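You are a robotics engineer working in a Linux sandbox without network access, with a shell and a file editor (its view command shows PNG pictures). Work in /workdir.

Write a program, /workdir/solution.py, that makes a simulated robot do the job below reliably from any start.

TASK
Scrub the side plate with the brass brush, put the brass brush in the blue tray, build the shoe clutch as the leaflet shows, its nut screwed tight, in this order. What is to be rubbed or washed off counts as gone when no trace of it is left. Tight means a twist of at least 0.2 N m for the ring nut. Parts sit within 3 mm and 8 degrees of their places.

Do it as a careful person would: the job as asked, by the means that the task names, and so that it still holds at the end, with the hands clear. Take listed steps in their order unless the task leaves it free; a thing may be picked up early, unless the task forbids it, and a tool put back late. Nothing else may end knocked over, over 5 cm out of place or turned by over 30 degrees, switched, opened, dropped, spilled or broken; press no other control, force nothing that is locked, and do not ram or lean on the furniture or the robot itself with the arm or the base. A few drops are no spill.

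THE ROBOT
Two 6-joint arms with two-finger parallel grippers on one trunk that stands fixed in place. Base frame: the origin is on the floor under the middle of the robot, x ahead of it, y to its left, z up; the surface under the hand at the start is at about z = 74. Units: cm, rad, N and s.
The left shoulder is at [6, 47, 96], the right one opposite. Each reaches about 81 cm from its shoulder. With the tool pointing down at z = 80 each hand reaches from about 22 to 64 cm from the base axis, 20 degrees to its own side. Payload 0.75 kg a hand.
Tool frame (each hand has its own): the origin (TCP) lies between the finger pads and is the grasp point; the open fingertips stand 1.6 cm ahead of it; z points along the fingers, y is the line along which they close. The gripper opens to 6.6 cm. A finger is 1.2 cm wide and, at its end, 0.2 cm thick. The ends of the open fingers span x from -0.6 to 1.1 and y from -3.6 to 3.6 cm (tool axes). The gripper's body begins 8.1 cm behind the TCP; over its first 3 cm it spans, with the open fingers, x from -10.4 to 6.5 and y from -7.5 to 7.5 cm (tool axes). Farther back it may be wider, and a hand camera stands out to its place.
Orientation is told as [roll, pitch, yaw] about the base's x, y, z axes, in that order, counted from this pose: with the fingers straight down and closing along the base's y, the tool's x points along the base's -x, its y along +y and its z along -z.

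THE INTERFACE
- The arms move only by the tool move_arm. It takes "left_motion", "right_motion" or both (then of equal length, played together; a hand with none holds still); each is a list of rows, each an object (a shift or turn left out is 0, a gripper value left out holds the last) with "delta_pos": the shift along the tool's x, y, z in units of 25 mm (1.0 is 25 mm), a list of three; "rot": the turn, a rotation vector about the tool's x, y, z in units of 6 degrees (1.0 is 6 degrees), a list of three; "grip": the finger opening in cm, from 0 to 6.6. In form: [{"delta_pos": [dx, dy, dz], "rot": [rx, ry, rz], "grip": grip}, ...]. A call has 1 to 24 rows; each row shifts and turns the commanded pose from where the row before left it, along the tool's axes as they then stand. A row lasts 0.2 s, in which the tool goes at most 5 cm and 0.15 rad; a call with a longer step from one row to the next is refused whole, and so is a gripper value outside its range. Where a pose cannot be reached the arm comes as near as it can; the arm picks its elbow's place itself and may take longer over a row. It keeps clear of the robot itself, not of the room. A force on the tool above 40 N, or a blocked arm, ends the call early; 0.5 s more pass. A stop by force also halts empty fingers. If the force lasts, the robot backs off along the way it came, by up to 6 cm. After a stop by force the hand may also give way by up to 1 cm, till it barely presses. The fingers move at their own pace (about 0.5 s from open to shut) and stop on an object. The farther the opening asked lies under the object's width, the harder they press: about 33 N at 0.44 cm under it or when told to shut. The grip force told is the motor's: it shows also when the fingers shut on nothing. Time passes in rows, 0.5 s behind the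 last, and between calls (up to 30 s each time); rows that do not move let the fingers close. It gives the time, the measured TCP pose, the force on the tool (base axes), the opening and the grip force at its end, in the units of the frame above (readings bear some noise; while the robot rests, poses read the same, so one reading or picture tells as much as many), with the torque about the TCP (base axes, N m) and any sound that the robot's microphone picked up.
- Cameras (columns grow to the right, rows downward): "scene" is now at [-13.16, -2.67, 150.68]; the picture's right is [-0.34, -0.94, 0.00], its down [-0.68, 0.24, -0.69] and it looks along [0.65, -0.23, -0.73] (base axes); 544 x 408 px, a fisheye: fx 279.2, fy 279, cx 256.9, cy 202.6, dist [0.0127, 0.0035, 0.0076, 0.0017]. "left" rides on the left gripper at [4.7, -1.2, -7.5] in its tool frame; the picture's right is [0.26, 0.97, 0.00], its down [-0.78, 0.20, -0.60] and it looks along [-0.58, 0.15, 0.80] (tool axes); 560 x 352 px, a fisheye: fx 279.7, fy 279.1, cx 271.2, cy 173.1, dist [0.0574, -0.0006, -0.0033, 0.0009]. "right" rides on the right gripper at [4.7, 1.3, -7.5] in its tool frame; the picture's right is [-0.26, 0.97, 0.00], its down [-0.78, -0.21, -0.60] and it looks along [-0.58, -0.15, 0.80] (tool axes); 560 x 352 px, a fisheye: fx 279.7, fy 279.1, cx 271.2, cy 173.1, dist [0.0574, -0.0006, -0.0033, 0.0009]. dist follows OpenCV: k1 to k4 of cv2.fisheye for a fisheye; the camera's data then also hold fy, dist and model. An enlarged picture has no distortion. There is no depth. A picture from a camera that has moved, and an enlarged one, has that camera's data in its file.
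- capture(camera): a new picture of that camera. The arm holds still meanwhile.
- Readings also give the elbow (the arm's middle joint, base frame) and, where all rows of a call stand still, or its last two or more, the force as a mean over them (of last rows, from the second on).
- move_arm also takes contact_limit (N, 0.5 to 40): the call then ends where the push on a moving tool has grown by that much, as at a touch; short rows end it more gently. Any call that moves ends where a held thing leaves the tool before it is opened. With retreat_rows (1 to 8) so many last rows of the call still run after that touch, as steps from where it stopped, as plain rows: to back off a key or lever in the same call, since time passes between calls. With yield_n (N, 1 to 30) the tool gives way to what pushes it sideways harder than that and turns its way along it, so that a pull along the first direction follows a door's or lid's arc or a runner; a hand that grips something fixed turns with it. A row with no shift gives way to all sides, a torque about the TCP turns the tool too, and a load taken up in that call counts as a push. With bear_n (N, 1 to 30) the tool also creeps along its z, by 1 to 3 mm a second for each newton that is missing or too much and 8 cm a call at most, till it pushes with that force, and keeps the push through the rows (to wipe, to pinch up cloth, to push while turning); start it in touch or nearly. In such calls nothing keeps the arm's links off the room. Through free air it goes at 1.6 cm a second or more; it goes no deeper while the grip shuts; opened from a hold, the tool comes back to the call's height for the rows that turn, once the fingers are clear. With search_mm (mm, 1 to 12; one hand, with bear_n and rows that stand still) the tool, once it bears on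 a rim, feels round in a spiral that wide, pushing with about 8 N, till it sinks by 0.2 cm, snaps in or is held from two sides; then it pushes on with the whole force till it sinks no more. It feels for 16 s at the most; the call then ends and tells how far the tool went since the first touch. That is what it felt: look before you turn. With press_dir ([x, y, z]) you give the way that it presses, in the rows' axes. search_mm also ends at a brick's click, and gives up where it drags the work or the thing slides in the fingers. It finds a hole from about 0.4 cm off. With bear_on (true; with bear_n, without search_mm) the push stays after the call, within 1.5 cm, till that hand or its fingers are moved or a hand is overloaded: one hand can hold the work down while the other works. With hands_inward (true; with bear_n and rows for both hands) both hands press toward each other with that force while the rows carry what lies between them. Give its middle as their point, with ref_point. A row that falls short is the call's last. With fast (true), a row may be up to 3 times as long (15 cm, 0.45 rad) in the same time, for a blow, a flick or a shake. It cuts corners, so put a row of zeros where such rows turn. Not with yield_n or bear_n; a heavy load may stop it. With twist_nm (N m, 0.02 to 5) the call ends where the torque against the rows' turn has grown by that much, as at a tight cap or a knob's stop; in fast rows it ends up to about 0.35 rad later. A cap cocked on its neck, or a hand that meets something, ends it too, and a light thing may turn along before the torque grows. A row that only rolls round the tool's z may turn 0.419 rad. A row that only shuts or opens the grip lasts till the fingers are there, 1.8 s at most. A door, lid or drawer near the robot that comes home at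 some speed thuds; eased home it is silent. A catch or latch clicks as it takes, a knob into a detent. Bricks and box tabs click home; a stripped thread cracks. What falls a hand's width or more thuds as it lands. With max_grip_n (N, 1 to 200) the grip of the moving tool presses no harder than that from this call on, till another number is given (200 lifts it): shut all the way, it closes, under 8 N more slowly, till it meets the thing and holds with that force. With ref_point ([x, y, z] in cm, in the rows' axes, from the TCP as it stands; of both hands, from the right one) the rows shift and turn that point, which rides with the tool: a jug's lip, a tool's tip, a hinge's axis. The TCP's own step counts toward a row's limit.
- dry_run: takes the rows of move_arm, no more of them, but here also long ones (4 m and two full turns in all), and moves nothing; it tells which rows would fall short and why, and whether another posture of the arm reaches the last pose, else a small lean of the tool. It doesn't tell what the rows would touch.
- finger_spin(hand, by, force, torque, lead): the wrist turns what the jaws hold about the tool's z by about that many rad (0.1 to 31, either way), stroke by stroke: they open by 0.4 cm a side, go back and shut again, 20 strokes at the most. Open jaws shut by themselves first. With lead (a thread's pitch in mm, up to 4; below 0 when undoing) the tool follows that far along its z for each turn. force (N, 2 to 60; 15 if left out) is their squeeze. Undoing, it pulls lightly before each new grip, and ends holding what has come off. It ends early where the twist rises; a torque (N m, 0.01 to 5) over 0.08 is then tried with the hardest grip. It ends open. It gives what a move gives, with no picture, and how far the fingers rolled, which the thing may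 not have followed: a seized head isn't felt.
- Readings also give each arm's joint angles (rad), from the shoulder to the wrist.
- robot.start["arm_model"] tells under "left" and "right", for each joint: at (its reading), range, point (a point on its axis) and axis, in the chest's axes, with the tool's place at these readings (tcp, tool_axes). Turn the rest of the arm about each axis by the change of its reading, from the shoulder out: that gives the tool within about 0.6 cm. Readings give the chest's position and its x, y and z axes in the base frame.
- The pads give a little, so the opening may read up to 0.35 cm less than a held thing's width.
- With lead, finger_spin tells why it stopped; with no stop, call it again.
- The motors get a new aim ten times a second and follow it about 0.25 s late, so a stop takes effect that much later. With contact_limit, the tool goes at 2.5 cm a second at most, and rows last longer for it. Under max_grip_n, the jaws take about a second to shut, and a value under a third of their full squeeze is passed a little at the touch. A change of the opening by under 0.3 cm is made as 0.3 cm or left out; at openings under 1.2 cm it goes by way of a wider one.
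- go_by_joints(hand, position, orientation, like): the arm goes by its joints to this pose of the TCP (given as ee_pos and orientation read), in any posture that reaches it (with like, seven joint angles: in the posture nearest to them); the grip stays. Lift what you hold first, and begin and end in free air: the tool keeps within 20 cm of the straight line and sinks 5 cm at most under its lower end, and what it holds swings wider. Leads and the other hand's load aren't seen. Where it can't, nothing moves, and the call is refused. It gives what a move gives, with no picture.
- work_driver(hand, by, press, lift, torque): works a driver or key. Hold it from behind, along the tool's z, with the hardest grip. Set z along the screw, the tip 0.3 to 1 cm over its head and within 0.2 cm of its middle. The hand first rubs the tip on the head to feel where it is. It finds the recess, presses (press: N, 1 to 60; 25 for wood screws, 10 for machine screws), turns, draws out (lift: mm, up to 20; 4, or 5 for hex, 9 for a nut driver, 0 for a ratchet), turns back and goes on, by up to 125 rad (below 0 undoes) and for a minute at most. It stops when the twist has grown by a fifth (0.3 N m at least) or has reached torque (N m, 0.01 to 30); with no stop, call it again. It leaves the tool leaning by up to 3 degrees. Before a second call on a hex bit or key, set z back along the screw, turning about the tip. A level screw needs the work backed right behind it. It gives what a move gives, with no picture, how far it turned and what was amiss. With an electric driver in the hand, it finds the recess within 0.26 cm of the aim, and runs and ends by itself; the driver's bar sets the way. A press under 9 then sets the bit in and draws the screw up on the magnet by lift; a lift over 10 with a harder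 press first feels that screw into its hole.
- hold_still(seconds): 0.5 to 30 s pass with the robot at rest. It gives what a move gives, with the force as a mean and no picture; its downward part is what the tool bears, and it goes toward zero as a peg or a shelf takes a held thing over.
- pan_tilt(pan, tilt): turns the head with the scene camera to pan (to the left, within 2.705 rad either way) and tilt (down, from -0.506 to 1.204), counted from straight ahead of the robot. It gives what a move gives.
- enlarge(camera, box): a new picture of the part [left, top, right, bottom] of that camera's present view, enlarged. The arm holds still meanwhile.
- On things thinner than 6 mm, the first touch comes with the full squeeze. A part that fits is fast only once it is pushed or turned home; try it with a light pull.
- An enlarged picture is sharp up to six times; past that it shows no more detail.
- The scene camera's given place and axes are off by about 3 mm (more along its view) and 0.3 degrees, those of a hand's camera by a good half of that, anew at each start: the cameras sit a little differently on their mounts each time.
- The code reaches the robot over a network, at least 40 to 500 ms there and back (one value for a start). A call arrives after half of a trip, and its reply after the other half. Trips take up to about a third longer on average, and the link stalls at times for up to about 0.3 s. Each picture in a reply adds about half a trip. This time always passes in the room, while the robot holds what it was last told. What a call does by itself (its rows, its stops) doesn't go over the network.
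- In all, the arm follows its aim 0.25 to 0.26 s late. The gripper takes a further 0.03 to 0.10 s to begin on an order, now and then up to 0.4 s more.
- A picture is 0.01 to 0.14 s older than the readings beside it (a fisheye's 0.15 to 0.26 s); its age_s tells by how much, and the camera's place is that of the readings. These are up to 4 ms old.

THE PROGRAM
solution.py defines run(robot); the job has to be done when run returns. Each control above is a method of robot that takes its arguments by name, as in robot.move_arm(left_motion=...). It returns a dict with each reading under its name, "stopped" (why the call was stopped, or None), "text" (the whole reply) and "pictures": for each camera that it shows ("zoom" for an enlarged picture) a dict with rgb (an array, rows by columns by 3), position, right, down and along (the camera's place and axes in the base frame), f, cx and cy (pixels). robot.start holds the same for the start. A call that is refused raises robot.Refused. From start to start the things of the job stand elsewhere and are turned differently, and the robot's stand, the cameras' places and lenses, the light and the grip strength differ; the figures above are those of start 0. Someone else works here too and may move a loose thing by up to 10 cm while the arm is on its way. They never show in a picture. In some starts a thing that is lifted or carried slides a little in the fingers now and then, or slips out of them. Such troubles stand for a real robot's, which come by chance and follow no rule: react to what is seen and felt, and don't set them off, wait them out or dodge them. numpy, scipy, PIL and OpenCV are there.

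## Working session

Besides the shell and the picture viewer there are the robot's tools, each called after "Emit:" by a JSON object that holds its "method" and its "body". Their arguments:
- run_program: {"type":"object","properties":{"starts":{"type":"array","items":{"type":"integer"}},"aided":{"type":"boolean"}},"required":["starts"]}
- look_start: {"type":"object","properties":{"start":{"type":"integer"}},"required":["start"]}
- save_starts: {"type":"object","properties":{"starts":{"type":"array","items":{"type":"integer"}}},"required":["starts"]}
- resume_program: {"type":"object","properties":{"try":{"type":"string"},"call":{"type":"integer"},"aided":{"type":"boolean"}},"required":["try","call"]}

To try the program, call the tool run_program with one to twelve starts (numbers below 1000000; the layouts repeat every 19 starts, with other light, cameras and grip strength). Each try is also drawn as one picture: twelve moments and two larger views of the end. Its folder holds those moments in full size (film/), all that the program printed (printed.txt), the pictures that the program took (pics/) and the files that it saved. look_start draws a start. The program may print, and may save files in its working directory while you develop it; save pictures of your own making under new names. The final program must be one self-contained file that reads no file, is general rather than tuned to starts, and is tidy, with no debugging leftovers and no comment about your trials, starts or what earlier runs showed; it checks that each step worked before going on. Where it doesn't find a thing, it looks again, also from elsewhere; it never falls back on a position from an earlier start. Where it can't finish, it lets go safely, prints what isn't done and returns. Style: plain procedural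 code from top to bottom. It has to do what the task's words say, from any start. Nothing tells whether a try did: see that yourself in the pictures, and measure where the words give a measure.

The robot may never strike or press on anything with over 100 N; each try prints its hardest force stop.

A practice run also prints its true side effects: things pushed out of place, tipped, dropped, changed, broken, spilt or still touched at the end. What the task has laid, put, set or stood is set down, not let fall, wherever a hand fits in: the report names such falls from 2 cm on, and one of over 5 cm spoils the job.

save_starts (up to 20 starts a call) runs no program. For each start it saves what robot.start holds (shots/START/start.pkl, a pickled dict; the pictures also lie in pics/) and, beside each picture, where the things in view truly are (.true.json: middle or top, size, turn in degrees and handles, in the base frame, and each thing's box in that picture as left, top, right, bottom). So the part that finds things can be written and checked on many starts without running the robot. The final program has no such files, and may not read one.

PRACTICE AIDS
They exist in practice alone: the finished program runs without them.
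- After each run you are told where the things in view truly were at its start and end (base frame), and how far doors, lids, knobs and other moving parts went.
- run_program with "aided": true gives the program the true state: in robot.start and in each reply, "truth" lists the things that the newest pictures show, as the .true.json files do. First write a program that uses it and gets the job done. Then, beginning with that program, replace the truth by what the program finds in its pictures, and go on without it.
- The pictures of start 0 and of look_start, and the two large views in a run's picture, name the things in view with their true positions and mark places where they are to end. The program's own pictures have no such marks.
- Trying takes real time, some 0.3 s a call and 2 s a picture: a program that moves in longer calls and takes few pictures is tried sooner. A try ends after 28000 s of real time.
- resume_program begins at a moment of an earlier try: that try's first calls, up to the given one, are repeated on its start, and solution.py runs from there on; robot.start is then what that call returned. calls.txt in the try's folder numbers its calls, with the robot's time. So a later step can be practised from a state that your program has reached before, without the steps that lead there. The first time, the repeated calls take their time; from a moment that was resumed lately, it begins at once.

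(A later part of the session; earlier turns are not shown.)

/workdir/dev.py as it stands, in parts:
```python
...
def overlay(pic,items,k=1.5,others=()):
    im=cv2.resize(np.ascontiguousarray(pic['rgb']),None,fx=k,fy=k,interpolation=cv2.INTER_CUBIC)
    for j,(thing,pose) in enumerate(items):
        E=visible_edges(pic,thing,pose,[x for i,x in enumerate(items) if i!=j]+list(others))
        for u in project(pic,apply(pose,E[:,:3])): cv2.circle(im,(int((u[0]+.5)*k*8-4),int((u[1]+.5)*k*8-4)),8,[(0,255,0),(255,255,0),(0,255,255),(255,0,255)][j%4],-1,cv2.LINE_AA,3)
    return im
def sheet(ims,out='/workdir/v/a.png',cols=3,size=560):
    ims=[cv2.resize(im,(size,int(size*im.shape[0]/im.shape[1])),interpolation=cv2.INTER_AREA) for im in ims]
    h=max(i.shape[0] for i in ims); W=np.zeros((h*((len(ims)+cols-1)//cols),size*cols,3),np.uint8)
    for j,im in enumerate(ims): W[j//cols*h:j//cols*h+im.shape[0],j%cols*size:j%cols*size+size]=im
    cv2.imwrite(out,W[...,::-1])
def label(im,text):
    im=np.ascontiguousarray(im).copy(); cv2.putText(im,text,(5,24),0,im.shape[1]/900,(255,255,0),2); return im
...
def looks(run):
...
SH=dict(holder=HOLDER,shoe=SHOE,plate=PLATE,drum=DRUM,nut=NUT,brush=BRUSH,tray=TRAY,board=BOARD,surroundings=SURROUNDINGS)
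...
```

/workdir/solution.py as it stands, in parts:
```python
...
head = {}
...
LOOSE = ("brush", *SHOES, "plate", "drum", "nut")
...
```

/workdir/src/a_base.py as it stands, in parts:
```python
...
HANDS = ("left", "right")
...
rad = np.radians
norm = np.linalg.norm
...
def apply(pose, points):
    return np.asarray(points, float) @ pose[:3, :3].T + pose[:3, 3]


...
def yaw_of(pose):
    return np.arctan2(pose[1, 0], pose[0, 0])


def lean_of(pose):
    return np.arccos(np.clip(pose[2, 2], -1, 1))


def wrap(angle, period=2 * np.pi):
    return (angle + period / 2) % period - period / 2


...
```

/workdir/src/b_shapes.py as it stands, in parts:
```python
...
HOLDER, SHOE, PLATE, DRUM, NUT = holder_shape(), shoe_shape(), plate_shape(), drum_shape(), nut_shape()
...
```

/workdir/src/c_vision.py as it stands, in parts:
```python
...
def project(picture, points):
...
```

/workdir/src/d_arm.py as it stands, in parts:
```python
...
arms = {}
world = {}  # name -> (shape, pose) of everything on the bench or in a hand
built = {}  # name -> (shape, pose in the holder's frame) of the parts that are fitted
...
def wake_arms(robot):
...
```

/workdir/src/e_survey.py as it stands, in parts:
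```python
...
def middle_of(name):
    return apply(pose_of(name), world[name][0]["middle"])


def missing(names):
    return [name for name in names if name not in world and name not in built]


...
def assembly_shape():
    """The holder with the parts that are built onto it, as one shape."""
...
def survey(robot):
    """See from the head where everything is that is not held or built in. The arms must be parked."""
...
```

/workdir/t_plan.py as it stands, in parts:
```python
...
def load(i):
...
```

```bash
cd /workdir && cat dev.py t_plan.py t_survey.py fake.py ed.py show.py; ls runs shots v | head -120; nproc; free -g
```

```text
import glob,pickle,sys,time
for f in sorted(glob.glob('/workdir/src/[a-y]_*.py')): exec(compile(open(f).read(),f,'exec'))
def overlay(pic,items,k=1.5,others=()):
    im=cv2.resize(np.ascontiguousarray(pic['rgb']),None,fx=k,fy=k,interpolation=cv2.INTER_CUBIC)
    for j,(thing,pose) in enumerate(items):
        E=visible_edges(pic,thing,pose,[x for i,x in enumerate(items) if i!=j]+list(others))
        for u in project(pic,apply(pose,E[:,:3])): cv2.circle(im,(int((u[0]+.5)*k*8-4),int((u[1]+.5)*k*8-4)),8,[(0,255,0),(255,255,0),(0,255,255),(255,0,255)][j%4],-1,cv2.LINE_AA,3)
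    return im
def sheet(ims,out='/workdir/v/a.png',cols=3,size=560):
    ims=[cv2.resize(im,(size,int(size*im.shape[0]/im.shape[1])),interpolation=cv2.INTER_AREA) for im in ims]
    h=max(i.shape[0] for i in ims); W=np.zeros((h*((len(ims)+cols-1)//cols),size*cols,3),np.uint8)
    for j,im in enumerate(ims): W[j//cols*h:j//cols*h+im.shape[0],j%cols*size:j%cols*size+size]=im
    cv2.imwrite(out,W[...,::-1])
def label(im,text):
    im=np.ascontiguousarray(im).copy(); cv2.putText(im,text,(5,24),0,im.shape[1]/900,(255,255,0),2); return im
def rpose(r,h): return frame(r[h+'_ee_pos'],Rotation.from_euler('xyz',r[h+'_orientation']).as_matrix()@TOOL_DOWN)
np.set_printoptions(precision=2,suppress=True,linewidth=160)
def looks(run):
    L={}; f=open(f'/workdir/runs/{run}/looks.pkl','rb')
    while True:
        try: r=pickle.load(f)
        except EOFError: break
        if 'pic' in r:
            r['pic']['rgb']=cv2.imdecode(r['pic']['jpg'],1); r['fits']=[]; L[r['n']]=r
        elif r['fit'] in L: L[r['fit']]['fits'].append((r['name'],camera_pose(L[r['fit']]['pic'])@r['pose'],r['q']))
    return L
SH=dict(holder=HOLDER,shoe=SHOE,plate=PLATE,drum=DRUM,nut=NUT,brush=BRUSH,tray=TRAY,board=BOARD,surroundings=SURROUNDINGS)
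def show(run,ns,cols=3,size=560,fits=True):
    L=looks(run); ims=[]
    for n in ns:
        r=L[n]; best={}
        for nm,p,q in r['fits']:
            if q>=best.get(nm,(0,0))[1]: best[nm]=(p,q)
        ims.append(label(overlay(r['pic'],[(SH[nm],p) for nm,(p,q) in best.items()] if fits else []),f"{n} "+" ".join(f"{nm} {q:.2f}" for nm,(p,q) in best.items())))
    sheet(ims,cols=cols,size=size)
from dev import *
import dev,json,os
def load(i):
    world.clear(); built.clear()
    s=pickle.load(open(f'shots/{i}/start.pkl','rb'))
    class R: start=s
    wake_arms(R)
    T=json.load(open(f'shots/{i}/pics/000_scene.true.json'))['things']
    f=sorted(glob.glob(f'runs/00[67]_start{i}/log.pkl'))[-1]; pics=[e.get('pic',e) for e in pickle.load(open(f,'rb'))]
    def z(robot,camera,lens,point,radius):
        if radius>40: return pics[1]
        return min(pics[1:],key=lambda p:np.abs(project(p,point)-272).max() if p is not pics[1] else 272-radius*p['f']/100*.8)
    head['lens']=pics[0]; dev.zoom=z; survey(None)
def desc(name,p):
    m,h,g,to,fin=p; T=to@g['pose']; P=pose_of(name)@g['pose']
    pit=lambda T:f"{np.degrees(np.arccos(-T[2,2])):.0f}{'f' if T[2,0]>.1 else ''}"
    return f"{h[0]} {m:.2f} p{pit(P)}>{pit(T)}"+('' if fin else f" via({to[0,3]:.0f},{to[1,3]:.0f})")
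def sim(name,goals,grasps,rise,hands=HANDS):
    out=[]
    for k in range(3):
        p=plan_move(name,goals,grasps,rise,hands)
        if p[0]<-.6: out.append('FAIL'); break
        out.append(desc(name,p)); world[name]=(world[name][0],p[3])
        if p[4]: break
    else: out.append('LOOP')
    return name+': '+', '.join(out)
if __name__=='__main__':
  for i in [int(a) for a in sys.argv[1:]]:
    load(i); H=pose_of('holder'); t0=time.time(); out=[]; world.pop('brush')
    for k,n in enumerate(SHOES):
        out.append(sim(n,[H@frame(3.9*UP,rot_z(rad(120*k)))],GRASPS['shoe'],3.0)); world[n]=(SHOE,H@frame(DISC_TOP*UP,rot_z(rad(120*k))))
    out.append(sim('plate',[H@frame(5.3*UP,rot_z(rad(120*k))) for k in range(3)],GRASPS['plate'],6.0))
    out.append(sim('drum',[H@frame(3.4*UP,rot_z(rad(a))) for a in range(0,360,10)],GRASPS['drum'],7.5))
    out.append(sim('nut',[H@posed_at(NUT,8.8*UP,rot_z(rad(a))@w) for a in range(0,360,10) for w in (UPRIGHT,OVERTURNED)],GRASPS['nut'],2.5))
    print(i,f'{time.time()-t0:.0f}s',' | '.join(out))
from dev import *
import json,dev
def fake(pics):
    def z(robot,camera,lens,point,radius):
        if radius>40: return pics[1]
        return min(pics[1:],key=lambda p:np.abs(project(p,point)-272).max() if p is not pics[1] else 272-radius*p['f']/100*.8)
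    return z
ims=[]
for i in [int(a) for a in sys.argv[1:]]:
    f=sorted(glob.glob(f'runs/00[67]_start{i}/log.pkl'))[-1]; L=pickle.load(open(f,'rb')); pics=[e.get('pic',e) for e in L]
    world.clear(); head['lens']=pics[0]; dev.zoom=fake(pics); t0=time.time(); survey(None)
    T=json.load(open(f'shots/{i}/pics/000_scene.true.json'))['things']; out=[]
    for n,(th,pose) in world.items():
        if n in('surroundings','board'): continue
        key=dict(plate='side plate',tray='blue tray',shoe='clutch shoe').get(th['name'],th['name'])
        cen=apply(pose,dict(shoe=(2.4,1.8,.75),drum=(0,0,2.4),brush=(0,0,1.6),holder=(0,0,4.9)).get(th['name'],th['middle']))
        c=[t for t in T if key in t['name'] and 'centre' in t and 'goal' not in t['name'] and 'board' not in t['name']]
        if not c: out.append(n+' ?'); continue
        t=min(c,key=lambda t:norm(cen-t['centre'])); d=norm(cen-t['centre'])
        dy=np.degrees(wrap(yaw_of(pose)-rad(t['yaw']+90*(n in('tray','holder'))),th['period'] or 2*np.pi)) if th['period']!=0 else 0; dt=np.degrees(lean_of(pose))-t['tilt']
        if d>.7 or abs(dy)>3 or abs(dt)>3: out.append(f"{n} d{d:.1f} y{dy:.0f} t{dt:.0f}")
    print(i,f'{time.time()-t0:.0f}s',len(head['zooms']),'missing',[n for n in LOOSE if n not in world],out)
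    ims.append(overlay(pics[1],[w for n,w in world.items() if n!='surroundings'],k=2)[300:820])
sheet(ims,cols=3,size=640)
"""Offline stand-in: ideal kinematics, blank pictures, fits return their guess."""
import sys,os,pickle,glob,time,numpy as np
from scipy.spatial.transform import Rotation
os.makedirs('/tmp/fake',exist_ok=True); os.chdir('/tmp/fake')
for f in ('looks.pkl',):
    if os.path.exists(f): os.remove(f)
i=int(sys.argv[1]); G={}
exec(compile(open('/workdir/solution.py').read(),'solution.py','exec'),G)
g=type('g',(),{'__getattr__':lambda s,k:G[k]})()
start=pickle.load(open(f'/workdir/shots/{i}/start.pkl','rb'))
pics=[e.get('pic',e) for e in pickle.load(open(sorted(glob.glob(f'/workdir/runs/00[67]_start{i%19}/log.pkl'))[-1],'rb'))]
class R:
    class Refused(Exception): pass
    def __init__(s):
        s.start=start; s.t=0; s.calls=0; s.pics=0
        s.T={h:g.frame(start[h+'_ee_pos'],Rotation.from_euler('xyz',start[h+'_orientation']).as_matrix()@g.TOOL_DOWN) for h in g.HANDS}; s.w={h:6.6 for h in g.HANDS}
    def reply(s,text='',**k):
        s.calls+=1; s.t+=.3; r=dict(t=s.t,stopped=None,text=text,**k)
        for h,T in s.T.items():
            q=g.joints_for(h,T)+np.array([1.5,10,-1,-1,6,5])*0e-3; T=g.pose_for(h,q)
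            r.update({h+'_ee_pos':T[:3,3].tolist(),h+'_orientation':Rotation.from_matrix(T[:3,:3]@g.TOOL_DOWN).as_euler('xyz').tolist(),h+'_grip_width':s.w[h],h+'_contact_force':[0,0,0],h+'_torque':[0,0,0],h+'_grip_force':0})
        return r
    def move_arm(s,**k):
        text=''; n=0
        for h in g.HANDS:
            rows=k.get(h+'_motion',[]); assert len(rows)<=24; n=max(n,len(rows))
            for row in rows:
                d=np.array(row.get('delta_pos',[0,0,0]))*2.5; w=np.array(row.get('rot',[0,0,0]))*np.radians(6); m=3 if k.get('fast') else 1
                assert np.linalg.norm(d)<=5*m and np.linalg.norm(w)<=.15*m,(d,w)
                s.T[h]=s.T[h]@g.frame(d,g.turn(w)); q=g.joints_for(h,s.T[h])
                if (q<g.JOINT_LOW-.2).any() or (q>g.JOINT_HIGH+.1).any() or q[2]<.01: text='out of reach'; print('REACH',h,q.round(2))
                if 'grip' in row:
                    s.w[h]=row['grip']
                    if row['grip']==0:
                        tip=g.apply(s.T[h],g.TIP); n_=min((x for x in g.world if x in g.LOOSE),key=lambda x:g.gap_to([g.world[x]],tip[None])[0])
                        s.w[h]=dict(shoe=2.35,plate=2.8,drum=3.8,nut=2.6,brush=1.3)[g.world[n_][0]['name']]
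        s.t+=.2*n+.5; return s.reply(text)
    def pan_tilt(s,**k): return s.reply()
    def hold_still(s,seconds): s.t+=seconds; return s.reply()
    def capture(s,camera): s.pics+=1; return s.reply(pictures={camera:pics[0] if camera=='scene' else start['pictures'][camera]})
    def enlarge(s,camera,box): s.pics+=1; return s.reply(pictures={'zoom':dict(pics[1],f=400.,rgb=pics[1]['rgb'].copy())})
real=G['survey']; done=[]
def survey(robot):
    if done: r.pics+=5; return
    done.append(1); z=G['zoom']
    G['zoom']=lambda robot,camera,lens,point,radius: pics[1] if radius>40 else min(pics[1:],key=lambda p:np.abs(g.project(p,point)-272).max() if p is not pics[1] else 272-radius*p['f']/100*.8)
    real(robot); G['zoom']=z
    G['fit']=lambda picture,thing,guesses,*a,**k:(guesses[len(guesses)//2],.8)
    G['refine']=lambda picture,thing,pose,*a,**k:(pose,.8)
G['survey']=survey
if len(sys.argv)>2: exec(sys.argv[2],G)
r=R(); t0=time.time(); G['run'](r); print('sim',round(r.t),'calls',r.calls,'pics',r.pics,'cpu',round(time.time()-t0),'real min',round((2.3*(r.t+time.time()-t0)+.3*r.calls+2*r.pics)/60))
def sub(f,a,b,n=1):
    f=f if '/' in f else '/workdir/src/'+f
    s=open(f).read(); assert a in s,(f,a); open(f,'w').write(s.replace(a,b,n))
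def cut(f,first,nxt,new):
    f='/workdir/src/'+f; s=open(f).read(); a=s.index(first); b=s.index(nxt,a+1) if nxt else len(s); open(f,'w').write(s[:a]+new+s[b:])
from dev import *
a=sys.argv; ns=[int(x) for x in a[2].split(',')]
show(a[1],ns,int(a[3]) if len(a)>3 else 3,int(a[4]) if len(a)>4 else 500,len(a)<=5)
runs:
002_start15
003_start15
004_start3
005_start2
005_start7
006_start0
006_start1
006_start10
006_start11
006_start2
006_start3
006_start4
006_start5
006_start6
006_start7
006_start8
006_start9
007_start12
007_start14
007_start15
007_start18
008_start0
008_start3
008_start5
008_start7
009_start0
009_start10
009_start18
009_start3
009_start5
009_start6
009_start7
009_start8

shots:
0
1
10
11
12
13
14
15
16
17
18
2
3
4
5
6
7
8
9

v:
a.png
b.png
b0.png
b1.png
b2.png
b3.png
b4.png
d0.png
d1.png
d2.png
d3.png
h0.png
h1.png
h2.png
h3.png
h4.png
h5.png
n0.png
n1.png
n2.png
p0.png
p1.png
p2.png
p3.png
p4.png
s0.png
s1.png
s2.png
s3.png
s4.png
scenes0.png
scenes1.png
scenes2.png
scenes3.png
2
               total        used        free      shared  buff/cache   available
Mem:               3           0           3           0           0           3
Swap:              0           0           0
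```

View /workdir/start0/pics/000_scene.png

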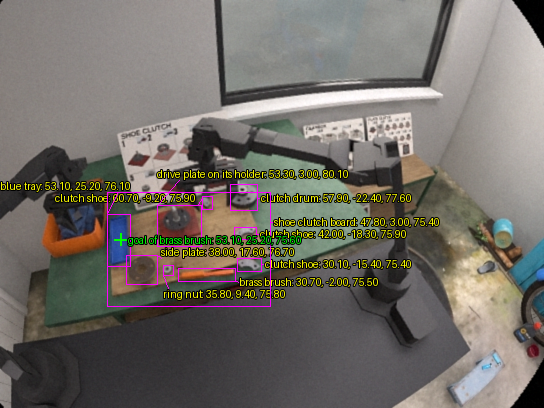

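```bash
cd /workdir && ls runs/006_start0 runs/007_start12 && cat > t_survey.py <<'E'
from dev import *
import json,dev,os
SAME={13:None,16:None,17:None}
def fake(pics,count):
    def z(robot,camera,lens,point,radius):
        count.append(1)
        if radius>40: return pics[1]
        return min(pics[1:],key=lambda p:np.abs(project(p,point)-272).max() if p is not pics[1] else 272-radius*p['f']/100*.8)
    return z
ims=[]
for i in [int(a) for a in sys.argv[1:]]:
    fs=sorted(glob.glob(f'runs/00[67]_start{i}/log.pkl'))
    if not fs: continue
    L=pickle.load(open(fs[-1],'rb')); pics=[e.get('pic',e) for e in L]
    s=pickle.load(open(f'shots/{i}/start.pkl','rb'))
    class R: start=s
    wake_arms(R); count=[]
    world.clear(); last_seen.clear(); head['lens']=pics[0]; dev.zoom=fake(pics,count); t0=time.time(); survey(None); t1=time.time(); n1=len(count); survey(None)
    T=json.load(open(f'shots/{i}/pics/000_scene.true.json'))['things']; out=[]
    for n,(th,pose) in world.items():
        if n in('surroundings','board'): continue
        key=dict(plate='side plate',tray='blue tray',shoe='clutch shoe').get(th['name'],th['name'])
        cen=apply(pose,dict(shoe=(2.4,1.8,.75),drum=(0,0,2.4),brush=(0,0,1.6),holder=(0,0,4.9)).get(th['name'],th['middle']))
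        c=[t for t in T if key in t['name'] and 'centre' in t and 'goal' not in t['name'] and 'board' not in t['name']]
        if not c: out.append(n+' ?'); continue
        t=min(c,key=lambda t:norm(cen-t['centre'])); d=norm(cen-t['centre'])
        dy=np.degrees(wrap(yaw_of(pose)-rad(t['yaw']+90*(n in('tray','holder'))),th['period'] or 2*np.pi)) if th['period']!=0 else 0; dt=np.degrees(lean_of(pose))-t['tilt']
        if d>.7 or abs(dy)>3 or abs(dt)>3: out.append(f"{n} d{d:.1f} y{dy:.0f} t{dt:.0f}")
    print(i,f'{t1-t0:.0f}s+{time.time()-t1:.0f}s',n1,len(count)-n1,'missing',missing(LOOSE),out)
    ims.append(overlay(pics[1],[w for n,w in world.items() if n!='surroundings'],k=2)[300:820])
sheet(ims,cols=3,size=640)
E
python3 t_survey.py 0 1 2 3 4 5 6 7 8 9 10 11 12 14 15 18
```

```text
runs/006_start0:
calls.txt
film
film.png
log.pkl
pics
printed.txt
solution.py

runs/007_start12:
calls.txt
film
film.png
log.pkl
pics
printed.txt
solution.py
0 2s+1s 8 8 missing [] ['brush d0.5 y1 t3']
1 2s+1s 9 9 missing [] ['brush d0.1 y-0 t-4']
2 2s+1s 7 8 missing [] ['tray d0.7 y-0 t0', 'brush d0.9 y-1 t-1']
3 2s+1s 7 7 missing [] ['tray d0.7 y0 t0', 'brush d0.4 y1 t4']
4 4s+1s 6 6 missing [] []
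5 2s+1s 7 8 missing [] []
6 2s+1s 7 7 missing [] ['brush d0.1 y0 t5']
7 2s+1s 7 7 missing [] ['brush d0.4 y-1 t4']
8 2s+1s 7 7 missing [] []
9 2s+1s 7 7 missing [] ['holder d1.2 y-0 t0', 'tray d1.1 y0 t0', 'brush d1.2 y-3 t5', 'shoe 1 d1.2 y0 t2', 'shoe 2 d1.3 y1 t2', 'shoe 3 d1.1 y-1 t1', 'plate d0.9 y2 t1', 'drum d1.3 y0 t1', 'nut d1.1 y0 t1']
10 2s+1s 6 6 missing [] ['holder d0.8 y-0 t0', 'tray d0.9 y-0 t0', 'shoe 3 d0.8 y-0 t1', 'drum d0.9 y0 t1', 'plate d0.7 y2 t0']
11 2s+1s 8 8 missing [] ['shoe 3 d0.2 y0 t6']
12 2s+1s 5 5 missing [] []
14 2s+1s 6 6 missing [] []
15 2s+1s 4 4 missing [] ['holder d1.2 y0 t0', 'tray d1.5 y-0 t0', 'brush d1.1 y1 t5', 'shoe 1 d1.3 y1 t1', 'shoe 2 d1.0 y1 t1', 'shoe 3 d1.0 y-1 t2', 'plate d1.0 y-1 t1', 'drum d1.2 y0 t0', 'nut d1.3 y0 t1']
18 2s+1s 4 4 missing [] []
```

```bash
cd /workdir && cat > t_s2.py <<'E'
from dev import *
import dev
for run in sys.argv[1:]:
    L=looks(run); ns=sorted(L); groups=[]
    for n in ns:
        r=L[n]
        if r['camera']=='scene' and r['pic']['f']<450: groups.append([n])
        elif r['camera']=='scene' and groups and n==groups[-1][-1]+1: groups[-1].append(n)
    for g in groups:
        st=L[g[0]]['state']; world.clear(); built.clear(); last_seen.clear()
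        for h in HANDS: arms[h]=dict(holds=None)
        for n,(t,p) in st['built'].items(): built[n]=(SH[t],p)
        for n,(t,p) in st['world'].items(): world[n]=(assembly_shape() if t=='holder' else SH[t],p)
        pics=[L[n]['pic'] for n in g]
        def z(robot,camera,lens,point,radius):
            if radius>40: return pics[0]
            return min(pics,key=lambda p:np.abs(project(p,point)-272).max() if p is not pics[0] else 272-radius*p['f']/100*.8)
        dev.zoom=z; head['lens']=None; t0=time.time()
        try: survey(None)
        except Failed as e: print('FAILED',e)
        print(run,g,f'{time.time()-t0:.0f}s','built',list(built),'missing',missing(LOOSE),{n:middle_of(n).round(1).tolist() for n in LOOSE if n in world})
E
python3 t_s2.py 009_start18 009_start8 009_start6 009_start0 009_start3 009_start10
```

```text
(no output)
```

```bash
cd /workdir && python3 -c "
from dev import *
L=looks('009_start18')
print([(n,round(r['pic']['f'])) for n,r in L.items() if r['camera']=='scene'])
"
```

```text
[(5, 528), (6, 1631), (7, 1537), (8, 1609), (9, 1640), (10, 1569), (11, 1531), (43, 528), (44, 1631), (45, 1537), (46, 1609), (47, 1640), (48, 1571), (49, 1531), (96, 528), (97, 1631), (98, 1537), (99, 1609), (100, 1640), (101, 1569), (102, 1531), (135, 528), (136, 1631), (137, 1537), (138, 1609), (139, 1640), (140, 1569), (166, 528), (167, 1631), (168, 1537), (169, 1640), (170, 1582)]
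```

```bash
cd /workdir && sed -i "s/<450/<600/" t_s2.py && python3 t_s2.py 009_start18 009_start8 009_start6 009_start0 009_start3 009_start10
```

```text
009_start18 [5, 6, 7, 8, 9, 10, 11] 2s built [] missing [] {'brush': [37.7, -3.7, 76.4], 'shoe 1': [52.0, -9.2, 76.0], 'shoe 2': [41.7, -24.1, 75.5], 'shoe 3': [50.2, -24.7, 75.4], 'plate': [43.1, 17.8, 76.7], 'drum': [62.8, -16.3, 78.1], 'nut': [51.9, 16.2, 75.8]}
009_start18 [43, 44, 45, 46, 47, 48, 49] 2s built ['shoe 1'] missing [] {'brush': [37.7, -3.7, 76.4], 'shoe 2': [41.7, -24.1, 75.5], 'shoe 3': [50.2, -24.7, 75.5], 'plate': [43.2, 17.8, 76.7], 'drum': [62.7, -16.3, 78.1], 'nut': [51.9, 16.2, 75.8]}
009_start18 [96, 97, 98, 99, 100, 101, 102] 2s built ['shoe 1', 'shoe 2'] missing [] {'brush': [37.7, -3.7, 76.4], 'shoe 3': [50.2, -24.7, 75.4], 'plate': [43.2, 17.9, 76.7], 'drum': [62.8, -16.3, 78.1], 'nut': [51.9, 16.2, 75.8]}
009_start18 [135, 136, 137, 138, 139, 140] 2s built ['shoe 1', 'shoe 2', 'shoe 3'] missing [] {'brush': [37.7, -3.7, 76.4], 'plate': [43.2, 17.8, 76.7], 'drum': [62.8, -16.3, 78.1], 'nut': [51.9, 16.2, 75.8]}
009_start18 [166, 167, 168, 169, 170] 2s built ['shoe 1', 'shoe 2', 'shoe 3', 'plate'] missing [] {'brush': [37.7, -3.7, 76.4], 'drum': [62.7, -16.3, 78.1], 'nut': [51.9, 16.2, 75.8]}
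009_start8 [5, 6, 7, 8, 9, 10, 11, 12] 2s built [] missing [] {'brush': [34.3, -4.7, 76.7], 'shoe 1': [32.7, -19.5, 76.0], 'shoe 2': [47.8, -11.0, 76.0], 'shoe 3': [42.3, -18.8, 76.0], 'plate': [38.1, 17.4, 76.7], 'drum': [56.6, -22.8, 78.1], 'nut': [39.7, 24.7, 75.8]}
009_start8 [38, 39, 40, 41, 42, 43, 44] 2s built ['shoe 1'] missing ['brush'] {'shoe 2': [42.3, -18.7, 76.0], 'shoe 3': [47.9, -11.0, 76.0], 'plate': [38.1, 17.4, 76.7], 'drum': [56.6, -22.8, 78.1], 'nut': [39.7, 24.7, 75.8]}
009_start8 [95, 96, 97, 98, 99, 100, 101] 2s built ['shoe 1', 'shoe 2'] missing [] {'brush': [34.4, -4.7, 76.6], 'shoe 3': [47.8, -11.0, 76.0], 'plate': [38.1, 17.4, 76.7], 'drum': [56.6, -22.8, 78.1], 'nut': [39.7, 24.7, 75.8]}
009_start8 [143, 144, 145, 146, 147, 148] 1s built ['shoe 1', 'shoe 2', 'shoe 3'] missing [] {'brush': [34.6, -4.7, 76.4], 'plate': [38.1, 17.4, 76.7], 'drum': [56.6, -22.8, 78.1], 'nut': [39.7, 24.7, 75.8]}
009_start8 [186, 187, 188, 189, 190] 1s built ['shoe 1', 'shoe 2', 'shoe 3', 'plate'] missing [] {'brush': [34.6, -4.7, 76.4], 'drum': [56.6, -22.8, 78.1], 'nut': [39.7, 24.7, 75.8]}
009_start8 [234, 235, 236, 237] 1s built ['shoe 1', 'shoe 2', 'shoe 3', 'plate', 'drum'] missing [] {'brush': [34.4, -4.7, 76.6], 'nut': [39.7, 24.7, 75.8]}
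009_start8 [552, 553, 554, 555] 1s built ['shoe 1', 'shoe 2', 'shoe 3', 'plate', 'drum'] missing ['nut'] {'brush': [34.4, -4.6, 76.4]}
009_start6 [6, 7, 8, 9, 10, 11, 12] 3s built [] missing [] {'brush': [39.8, -6.1, 77.1], 'shoe 1': [50.7, -31.1, 76.0], 'shoe 2': [49.1, -19.2, 76.0], 'shoe 3': [40.2, -25.9, 76.0], 'plate': [43.0, 7.7, 76.7], 'drum': [60.9, -27.9, 78.0], 'nut': [62.8, 4.4, 75.8]}
009_start6 [42, 43, 44, 45, 46, 47, 48] 2s built ['shoe 1'] missing ['brush'] {'shoe 2': [50.7, -31.1, 76.0], 'shoe 3': [40.2, -25.9, 76.0], 'plate': [43.0, 7.7, 76.7], 'drum': [60.9, -27.9, 78.0], 'nut': [62.8, 4.4, 75.8]}
009_start6 [92, 93, 94, 95, 96, 97, 98] 2s built ['shoe 1', 'shoe 2'] missing ['brush'] {'shoe 3': [40.2, -25.9, 76.0], 'plate': [42.9, 7.7, 76.7], 'drum': [60.9, -27.9, 78.0], 'nut': [62.8, 4.4, 75.8]}
009_start0 [6, 7, 8, 9, 10, 11, 12, 13] 9s built [] missing [] {'brush': [30.3, -2.0, 76.1], 'shoe 1': [42.0, -18.3, 76.0], 'shoe 2': [30.0, -15.6, 75.5], 'shoe 3': [64.3, 14.9, 75.8], 'plate': [37.7, 17.8, 76.7], 'drum': [57.7, -22.5, 78.0], 'nut': [35.6, 9.5, 75.8]}
009_start0 [42, 43, 44, 45, 46, 47, 48, 49] 3s built ['shoe 1'] missing [] {'brush': [30.2, -2.0, 76.1], 'shoe 2': [60.5, -8.9, 76.0], 'shoe 3': [30.0, -15.6, 75.5], 'plate': [37.7, 17.7, 76.7], 'drum': [57.7, -22.5, 78.1], 'nut': [35.6, 9.5, 75.8]}
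009_start3 [5, 6, 7, 8, 9, 10, 11, 12] 2s built [] missing [] {'brush': [37.3, 6.4, 77.3], 'shoe 1': [39.8, -18.8, 75.6], 'shoe 2': [31.0, -13.6, 75.7], 'shoe 3': [48.0, -5.1, 76.0], 'plate': [38.1, 23.2, 76.7], 'drum': [56.8, -17.3, 78.0], 'nut': [59.9, -1.7, 75.8]}
009_start10 [5, 6, 7, 8, 9, 10, 11] 2s built [] missing [] {'brush': [41.0, -0.6, 76.8], 'shoe 1': [35.3, -22.4, 76.0], 'shoe 2': [33.0, -1.5, 76.0], 'shoe 3': [45.4, -20.5, 76.0], 'plate': [38.6, 17.2, 76.7], 'drum': [58.3, -23.2, 78.1], 'nut': [32.9, -9.5, 75.8]}
```

```bash
cd /workdir && cat > t_s3.py <<'E'
from dev import *
import dev
run=sys.argv[1]; first=int(sys.argv[2])
L=looks(run); g=[first]
while g[-1]+1 in L and L[g[-1]+1]['camera']=='scene': g.append(g[-1]+1)
st=L[g[0]]['state']
for h in HANDS: arms[h]=dict(holds=None)
for n,(t,p) in st['built'].items(): built[n]=(SH[t],p)
for n,(t,p) in st['world'].items(): world[n]=(assembly_shape() if t=='holder' else SH[t],p)
pics=[L[n]['pic'] for n in g]
def z(robot,camera,lens,point,radius):
    if radius>40: return pics[0]
    return min(pics,key=lambda p:np.abs(project(p,point)-272).max() if p is not pics[0] else 272-radius*p['f']/100*.8)
dev.zoom=z; head['lens']=None; ims=[]
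_f=fit; _fl=fit_lying
def fl(picture,thing,groups,reach,keep):
    p,q=_fl(picture,thing,groups,reach,keep); print('lying',thing['name'],round(q,2),None if p is None else apply(p,thing['middle']),round(picture['f']))
    if thing['name'] in sys.argv[3:] and p is not None: ims.append(label(overlay(picture,[(thing,p)]),f'{q:.2f}'))
    return p,q
dev.fit_lying=fl
def f2(picture,thing,*a,**k):
    p,q=_f(picture,thing,*a,**k)
    if thing is NUT: print('  fit',thing['name'],round(q,2),apply(p,thing['middle'])); ims.append(label(overlay(picture,[(thing,p)],3)[400:1000,500:1100],f'{q:.2f}')) if 'nutfit' in sys.argv else 0
    return p,q
dev.fit=f2
survey(None); print(missing(LOOSE))
if ims: sheet(ims[:6],cols=3,size=600)
E
python3 t_s3.py 009_start6 42 brush; cp v/a.png v/b0.png;  python3 t_s3.py 009_start0 6 shoe; cp v/a.png v/b1.png; python3 t_s3.py 009_start8 552 nutfit
```

```text
lying brush 0.29 [40.77 -6.59 77.55] 1638
lying drum 0.94 [ 60.91 -27.86  78.02] 1484
lying shoe 0.88 [ 40.18 -25.9   75.97] 1502
lying shoe 0.92 [ 50.67 -31.13  75.97] 1484
  fit nut 0.76 [63.45  4.4  75.15]
lying nut 0.72 [62.77  4.37 75.8 ] 1618
  fit nut 0.51 [69.99 13.93 74.49]
  fit nut 0.54 [69.99 14.   74.5 ]
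  fit nut 0.68 [72.59 15.75 76.51]
  fit nut 0.67 [72.64 15.76 76.48]
lying nut 0.68 [73.9  16.   75.38] 1601
['brush']
lying brush 0.83 [30.26 -2.   76.06] 1618
lying drum 0.86 [ 57.67 -22.52  78.05] 1537
lying shoe 0.87 [ 42.05 -18.28  76.  ] 1573
lying shoe 0.8 [ 30.06 -15.56  75.48] 1553
lying shoe 0.81 [ 30.04 -15.55  75.51] 1553
lying shoe 0.4 [33.23  9.07 77.47] 1596
lying shoe 0.73 [64.25 14.88 75.75] 1642
  fit nut 0.85 [36.06  9.57 75.06]
lying nut 0.78 [35.57  9.48 75.79] 1596
[]
lying brush 0.75 [34.38 -4.64 76.38] 1631
['nut']
```

View /workdir/v/b0.png

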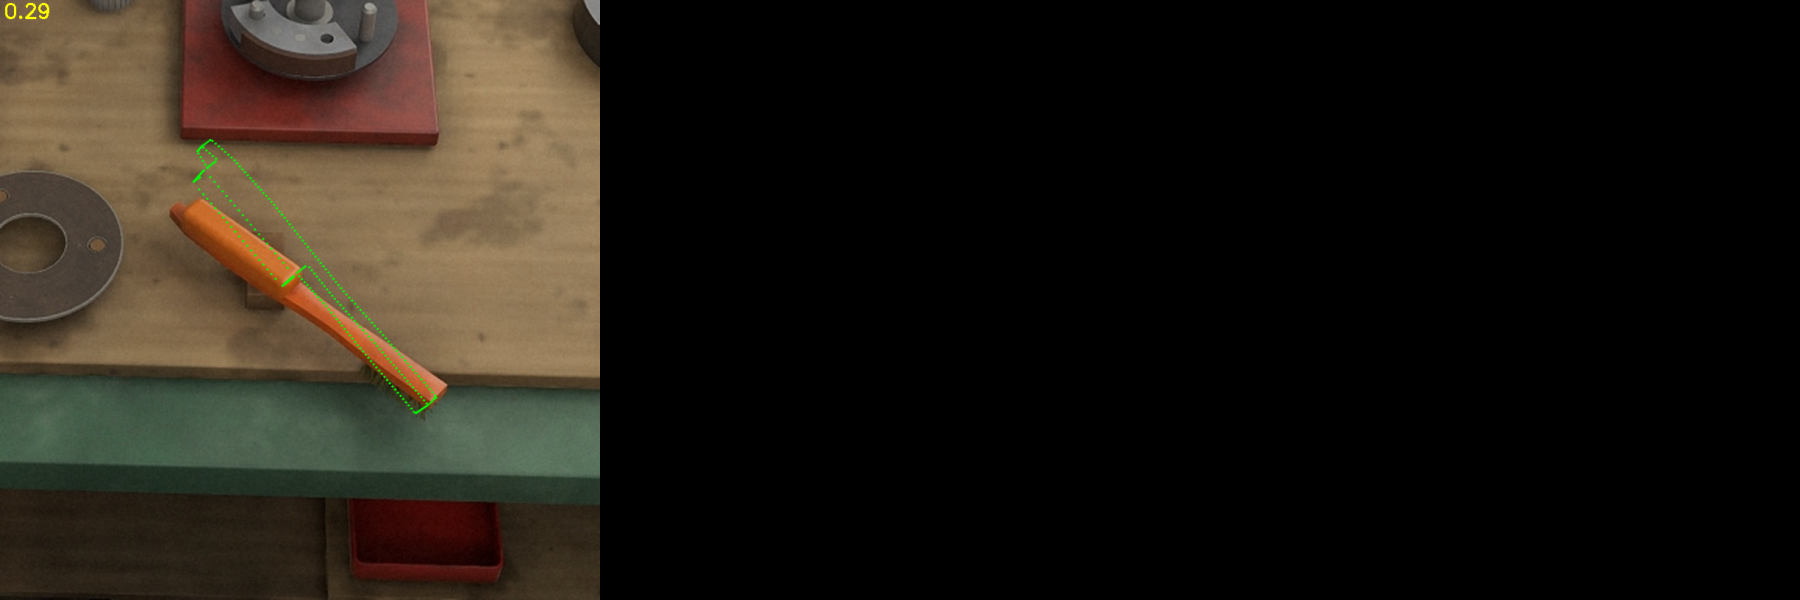

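View /workdir/v/b1.png

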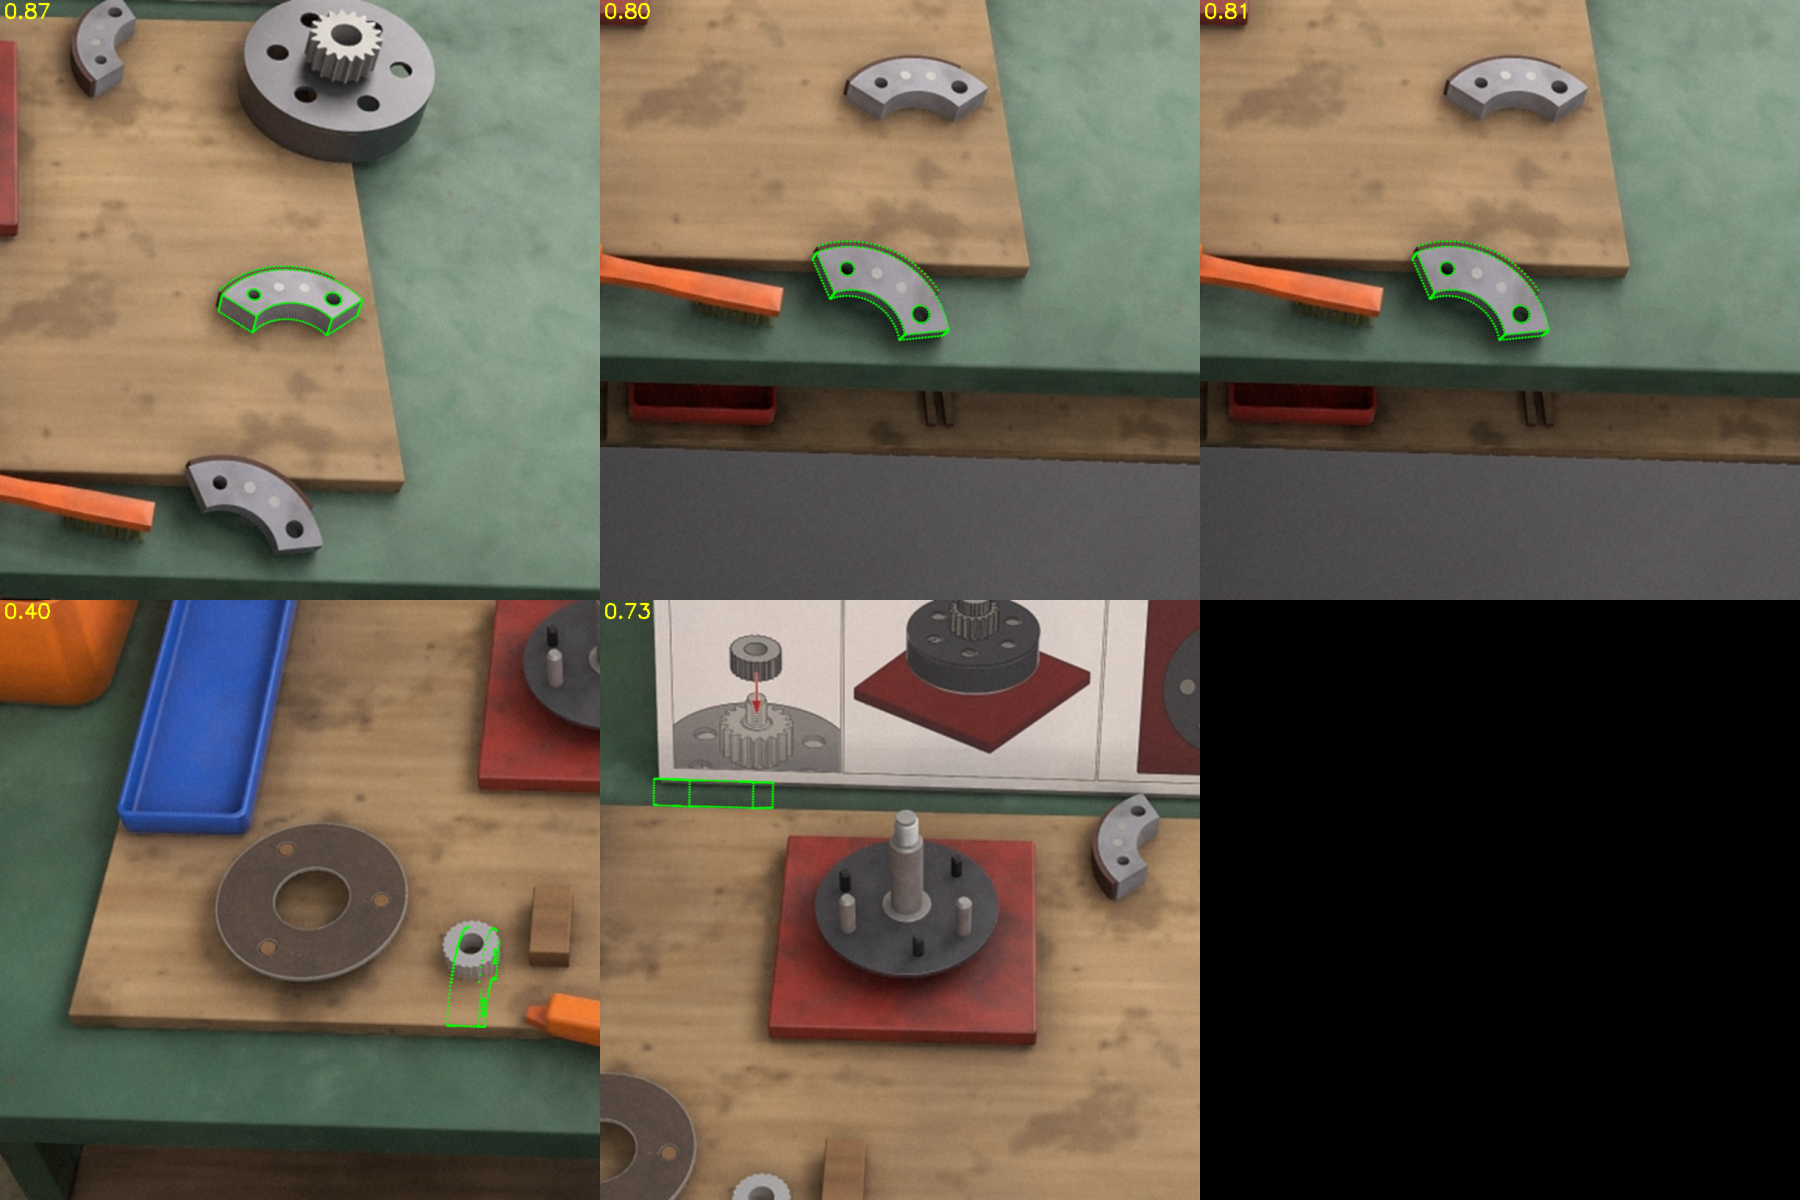

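```bash
cd /workdir && grep -n "screw_nut" runs/009_start8/log.txt | head; awk '/===== screw_nut/{f=1} f' runs/009_start8/log.txt | grep -E "move|misfit|!" | cut -c1-190 | awk 'NR<=12 || (NR>=60 && NR<=100)'
```

```text
491:[265 290] ===== screw_nut
876:[550 825] OK screw_nut
[266 297]   move l 18 to [51.13  2.19 88.85] by [-0.85 -2.74 -0.77] err [-0.11 -0.05  0.06] dq -2 -0* -2* -2* 5* 3* F [-11.  16.   2.] w4.54 e0.70 tz0.17 
[268 298]   move l 2 to [53.03  2.49 86.55] by [ 2.51  0.01 -1.42] err [ 0.19  0.22 -0.01] dq 4 -4 8 3* -6* -6* F [-13.  18.  -0.] w4.54 e0.56 tz-0.16 
[270 300]   move l 1 to [53.03  2.49 86.55] by [-0.24 -0.06  0.01] err [-0.04 -0.28 -0.13] dq -4* 8* -9* 3* -2* 2 F [ 16. -22.  -5.] w4.54 e0.60 tz0.19 
[272 301]   move l 1 to [53.03  2.49 86.55] by [0.04 0.23 0.11] err [-0.04 -0.16  0.04] dq -2* 4* -9* -1* 3* 0* F [-13.  19.   2.] w4.54 e0.57 tz-0.18 
[275 308]   move l 14 to [53.52  3.03 86.4 ] by [ 0.47  0.53 -0.17] err [-0.27  0.36 -1.24] dq -0 17 -2 17 15 -1* F [-27.  19.   0.] w2.69 e0.61 tz0.05 
[276 308]     misfit z8.20 [-0.02 -0.02  0.93] r [-0.2 -0.2 -0.5]
[278 314]   move l 14 to [53.03  2.49 86.48] by [-0.55 -0.52  0.44] err [-0.11 -0.27 -0.  ] dq -4* 4 -8 -1* 1 6* F [-12.  18.   2.] w4.58 e0.58 tz-0.12 
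[280 315]   move l 1 to [53.03  2.49 86.48] by [0.26 0.33 0.06] err [ 0.08  0.01 -0.1 ] dq 1* 2* -1* 0* -3* -4* F [ 16. -23.  -4.] w4.58 e0.58 tz0.15 
[282 317]   move l 1 to [53.03  2.49 86.48] by [-0.2  -0.04  0.03] err [-0.08 -0.06 -0.16] dq -1* -1 6 -2* -6 -8* F [ 16. -22.  -4.] w4.58 e0.61 tz0.18 
[285 322]   move l 14 to [53.52  3.03 86.33] by [ 0.29  0.84 -1.38] err [-0.03  0.17  0.04] dq 1* -2* 0* 6* 7* -4* F [-19.  14.   3.] w2.69 e0.62 tz0.07 
[286 322]     misfit z8.20 [-0.01 -0.05  0.88] r [-0.2 -0.2 -1.1]
[288 327]   move l 14 to [53.03  2.49 86.43] by [-0.09 -0.9   1.45] err [-0.04 -0.07  0.03] dq -1* 5 -11 -2* 9 2* F [-12.  16.   2.] w4.58 e0.56 tz-0.02 
[384 505]     misfit z8.20 [ 0.02 -0.09  0.1 ] r [0.3 0.3 1.1]
[386 510]   move l 14 to [53.03  2.49 85.66] by [-0.02 -0.94  1.29] err [-0.05  0.04  0.09] dq -1* -1 -2 -1* 6 6* F [-11.  17.   2.] w4.54 e0.61 tz-0.13 
[389 517]   move l 14 to [53.52  3.03 85.51] by [ 0.09  1.02 -1.51] err [0.02 0.   0.14] dq -2* -7 9 6* -9 -14* F [-16.  11.   4.] w2.69 e0.67 tz0.05 
[390 517]     misfit z8.20 [ 0.02 -0.07  0.06] r [0.2 0.1 0.9]
[392 522]   move l 14 to [53.03  2.49 85.61] by [ 0.04 -0.99  1.78] err [-0.08 -0.08 -0.13] dq -1* -1 5 1* -6 -6* F [-12.  17.   3.] w4.58 e0.63 tz-0.10 
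[395 529]   move l 14 to [53.52  3.03 85.46] by [ 0.12  1.02 -1.36] err [-0.01 -0.02 -0.01] dq -1* 4 -9 6* 7 -4* F [-16.  11.   2.] w2.69 e0.65 tz0.06 
[396 529]     misfit z8.20 [ 0.01 -0.04  0.02] r [0.2 0.  0. ]
[398 534]   move l 14 to [53.03  2.49 85.57] by [-0.08 -0.98  1.5 ] err [-0.02 -0.04 -0.04] dq -1* 4 -6 1* 5 -2* F [-12.  17.   1.] w4.58 e0.59 tz-0.07 
[401 540]   move l 14 to [53.52  3.03 85.42] by [ 0.09  0.99 -1.48] err [ 0.02 -0.    0.09] dq -0* -5 7 -0* -6 -21* F [-17.  10.   2.] w2.66 e0.65 tz0.23 
[402 540]     misfit z8.20 [ 0.02 -0.09 -0.04] r [0.1 0.4 0.7]
[404 545]   move l 14 to [53.03  2.49 85.51] by [-0.03 -1.01  1.48] err [-0.   -0.07 -0.04] dq -1* 2 -2 3* -1 -6* F [-12.  18.   3.] w4.54 e0.60 tz-0.06 
[407 552]   move l 14 to [53.52  3.03 85.36] by [-0.    1.02 -1.5 ] err [-0.02  0.06  0.17] dq 1* -9 14 -4* -8 -13* F [-17.   9.   2.] w2.69 e0.68 tz0.29 
[408 552]     misfit z8.20 [ 0.01 -0.07 -0.04] r [0.1 0.2 0.9]
[410 557]   move l 14 to [53.03  2.49 85.51] by [-0.16 -1.19  1.45] err [0.06 0.09 0.12] dq 2* -5 6 -1* -3 8* F [-13.  17.   2.] w4.58 e0.61 tz-0.15 
[413 563]   move l 14 to [53.52  3.03 85.37] by [ 0.02  0.96 -1.61] err [-0.   -0.07  0.15] dq -0* 1 -6 -1* 5 -26* F [-16.  10.   2.] w2.69 e0.65 tz0.31 
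[414 563]     misfit z8.20 [ 0.02 -0.09 -0.04] r [0.2 0.2 0.6]
[416 568]   move l 14 to [53.03  2.49 85.51] by [-0.14 -0.96  1.4 ] err [-0.   -0.05 -0.02] dq -1* 7 -13 -2* 10 1* F [-12.  18.   1.] w4.58 e0.59 tz-0.05 
[419 574]   move l 14 to [53.52  3.03 85.36] by [ 0.01  1.02 -1.51] err [0.01 0.06 0.09] dq 0* -8 12 -0* -9 -24* F [-16.  10.   5.] w2.69 e0.67 tz0.23 
[420 574]     misfit z8.20 [ 0.02 -0.07 -0.04] r [0.2 0.2 1.1]
[422 579]   move l 14 to [53.03  2.49 85.52] by [-0.05 -1.12  1.67] err [-0.11 -0.01 -0.04] dq -1* -5 11 2* -6 -6* F [-12.  17.   2.] w4.58 e0.62 tz-0.07 
[425 585]   move l 14 to [53.52  3.03 85.37] by [ 0.18  1.01 -1.44] err [0.01 0.01 0.09] dq -0* -4 6 -0* -6 -16* F [-17.  10.   3.] w2.69 e0.67 tz0.27 
[426 585]     misfit z8.20 [ 0.02 -0.07 -0.03] r [0.2 0.2 0.7]
[428 590]   move l 14 to [53.03  2.49 85.52] by [-0.16 -1.13  1.63] err [-0.02  0.01 -0.04] dq 0* -3 6 0* -5 3* F [-13.  16.   3.] w4.58 e0.61 tz-0.08 
[431 597]   move l 14 to [53.52  3.03 85.37] by [ 0.07  1.   -1.55] err [-0.03 -0.02  0.17] dq -1* -9 13 -4* -10 -18* F [-16.  10.   2.] w2.69 e0.68 tz0.28 
[432 597]     misfit z8.20 [ 0.03 -0.07 -0.04] r [0.2 0.  0.9]
[434 602]   move l 14 to [53.03  2.49 85.51] by [-0.18 -1.09  1.47] err [0.1  0.12 0.14] dq 2* -2 1 3* 2 -6* F [-13.  17.   2.] w4.58 e0.61 tz-0.18 
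[437 607]   move l 14 to [53.52  3.03 85.37] by [-0.05  0.99 -1.61] err [-0.01 -0.21  0.18] dq -1* 3 -9 -9* 4 -14* F [-17.  10.   2.] w2.69 e0.66 tz0.28 
[438 607]     misfit z8.20 [ 0.03 -0.09 -0.04] r [0.1 0.  0.4]
[440 612]   move l 14 to [53.03  2.49 85.51] by [-0.06 -0.84  1.33] err [-0.04 -0.09 -0.08] dq -1* 5 -8 -3* 5 1* F [-11.  18.   2.] w4.58 e0.60 tz-0.11 
[443 619]   move l 14 to [53.52  3.03 85.36] by [ 0.04  1.04 -1.4 ] err [ 0.01 -0.    0.09] dq -1* -8 14 -2* -13 -19* F [-16.  11.   3.] w2.69 e0.68 tz0.27 
[444 619]     misfit z8.20 [ 0.02 -0.07 -0.04] r [0.2 0.1 1.2]
[446 624]   move l 14 to [53.03  2.49 85.51] by [-0.14 -1.12  1.55] err [ 0.03 -0.04  0.09] dq -0* 1 -5 -1* 2 4* F [-13.  18.   2.] w4.58 e0.61 tz-0.20 
[449 631]   move l 14 to [53.52  3.03 85.37] by [ 0.02  1.02 -1.57] err [0.02 0.13 0.13] dq 3* -8 13 -8* -6 -15* F [-16.   9.   3.] w2.69 e0.68 tz0.29 
[450 631]     misfit z8.20 [ 0.02 -0.07 -0.04] r [0.3 0.1 1. ]
[452 636]   move l 14 to [53.03  2.49 85.51] by [-0.   -1.2   1.62] err [ 0.01 -0.01  0.02] dq 2* -3 3 -7* -5 9* F [-11.  17.   2.] w4.58 e0.62 tz-0.09 
[455 641]   move l 14 to [53.52  3.03 85.36] by [ 0.03  0.98 -1.51] err [0.03 0.05 0.07] dq -1* -3 2 7* -2 -31* F [-15.  10.   3.] w2.69 e0.66 tz0.22 
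[456 641]     misfit z8.20 [ 0.02 -0.06 -0.03] r [ 0.3 -0.   0.8]
[458 646]   move l 14 to [53.03  2.49 85.52] by [-0.07 -1.07  1.58] err [-0.08  0.12 -0.06] dq -1* -2 7 4* 2 -6* F [-12.  17.   2.] w4.58 e0.62 tz-0.06 
[461 652]   move l 14 to [53.52  3.03 85.37] by [ 0.15  1.01 -1.5 ] err [-0.05 -0.03  0.1 ] dq -2* -8 13 -1* -11 -16* F [-16.  11.   3.] w2.69 e0.67 tz0.25 
[462 652]     misfit z8.20 [ 0.03 -0.08 -0.04] r [ 0.2 -0.   0.6]
[464 657]   move l 14 to [53.03  2.49 85.51] by [-0.04 -1.    1.64] err [-0.03 -0.07 -0.04] dq -1* -1 4 3* -4 -6* F [-12.  16.   1.] w4.58 e0.61 tz-0.09 
```

```bash
cd /workdir && grep -E "=====|OK |FAILED" runs/009_start10/log.txt runs/009_start5/log.txt | cut -c1-200; awk '/===== stow_brush/{f=1} f' runs/009_start10/log.txt | cut -c1-190 | head -50
```

```text
runs/009_start10/log.txt:[11 7] ===== scrub_plate
runs/009_start10/log.txt:[95 163] FAILED scrub_plate the plate is not where it was seen
runs/009_start5/log.txt:[13 7] ===== scrub_plate
runs/009_start5/log.txt:[145 210] FAILED scrub_plate the plate is not where it was seen
```

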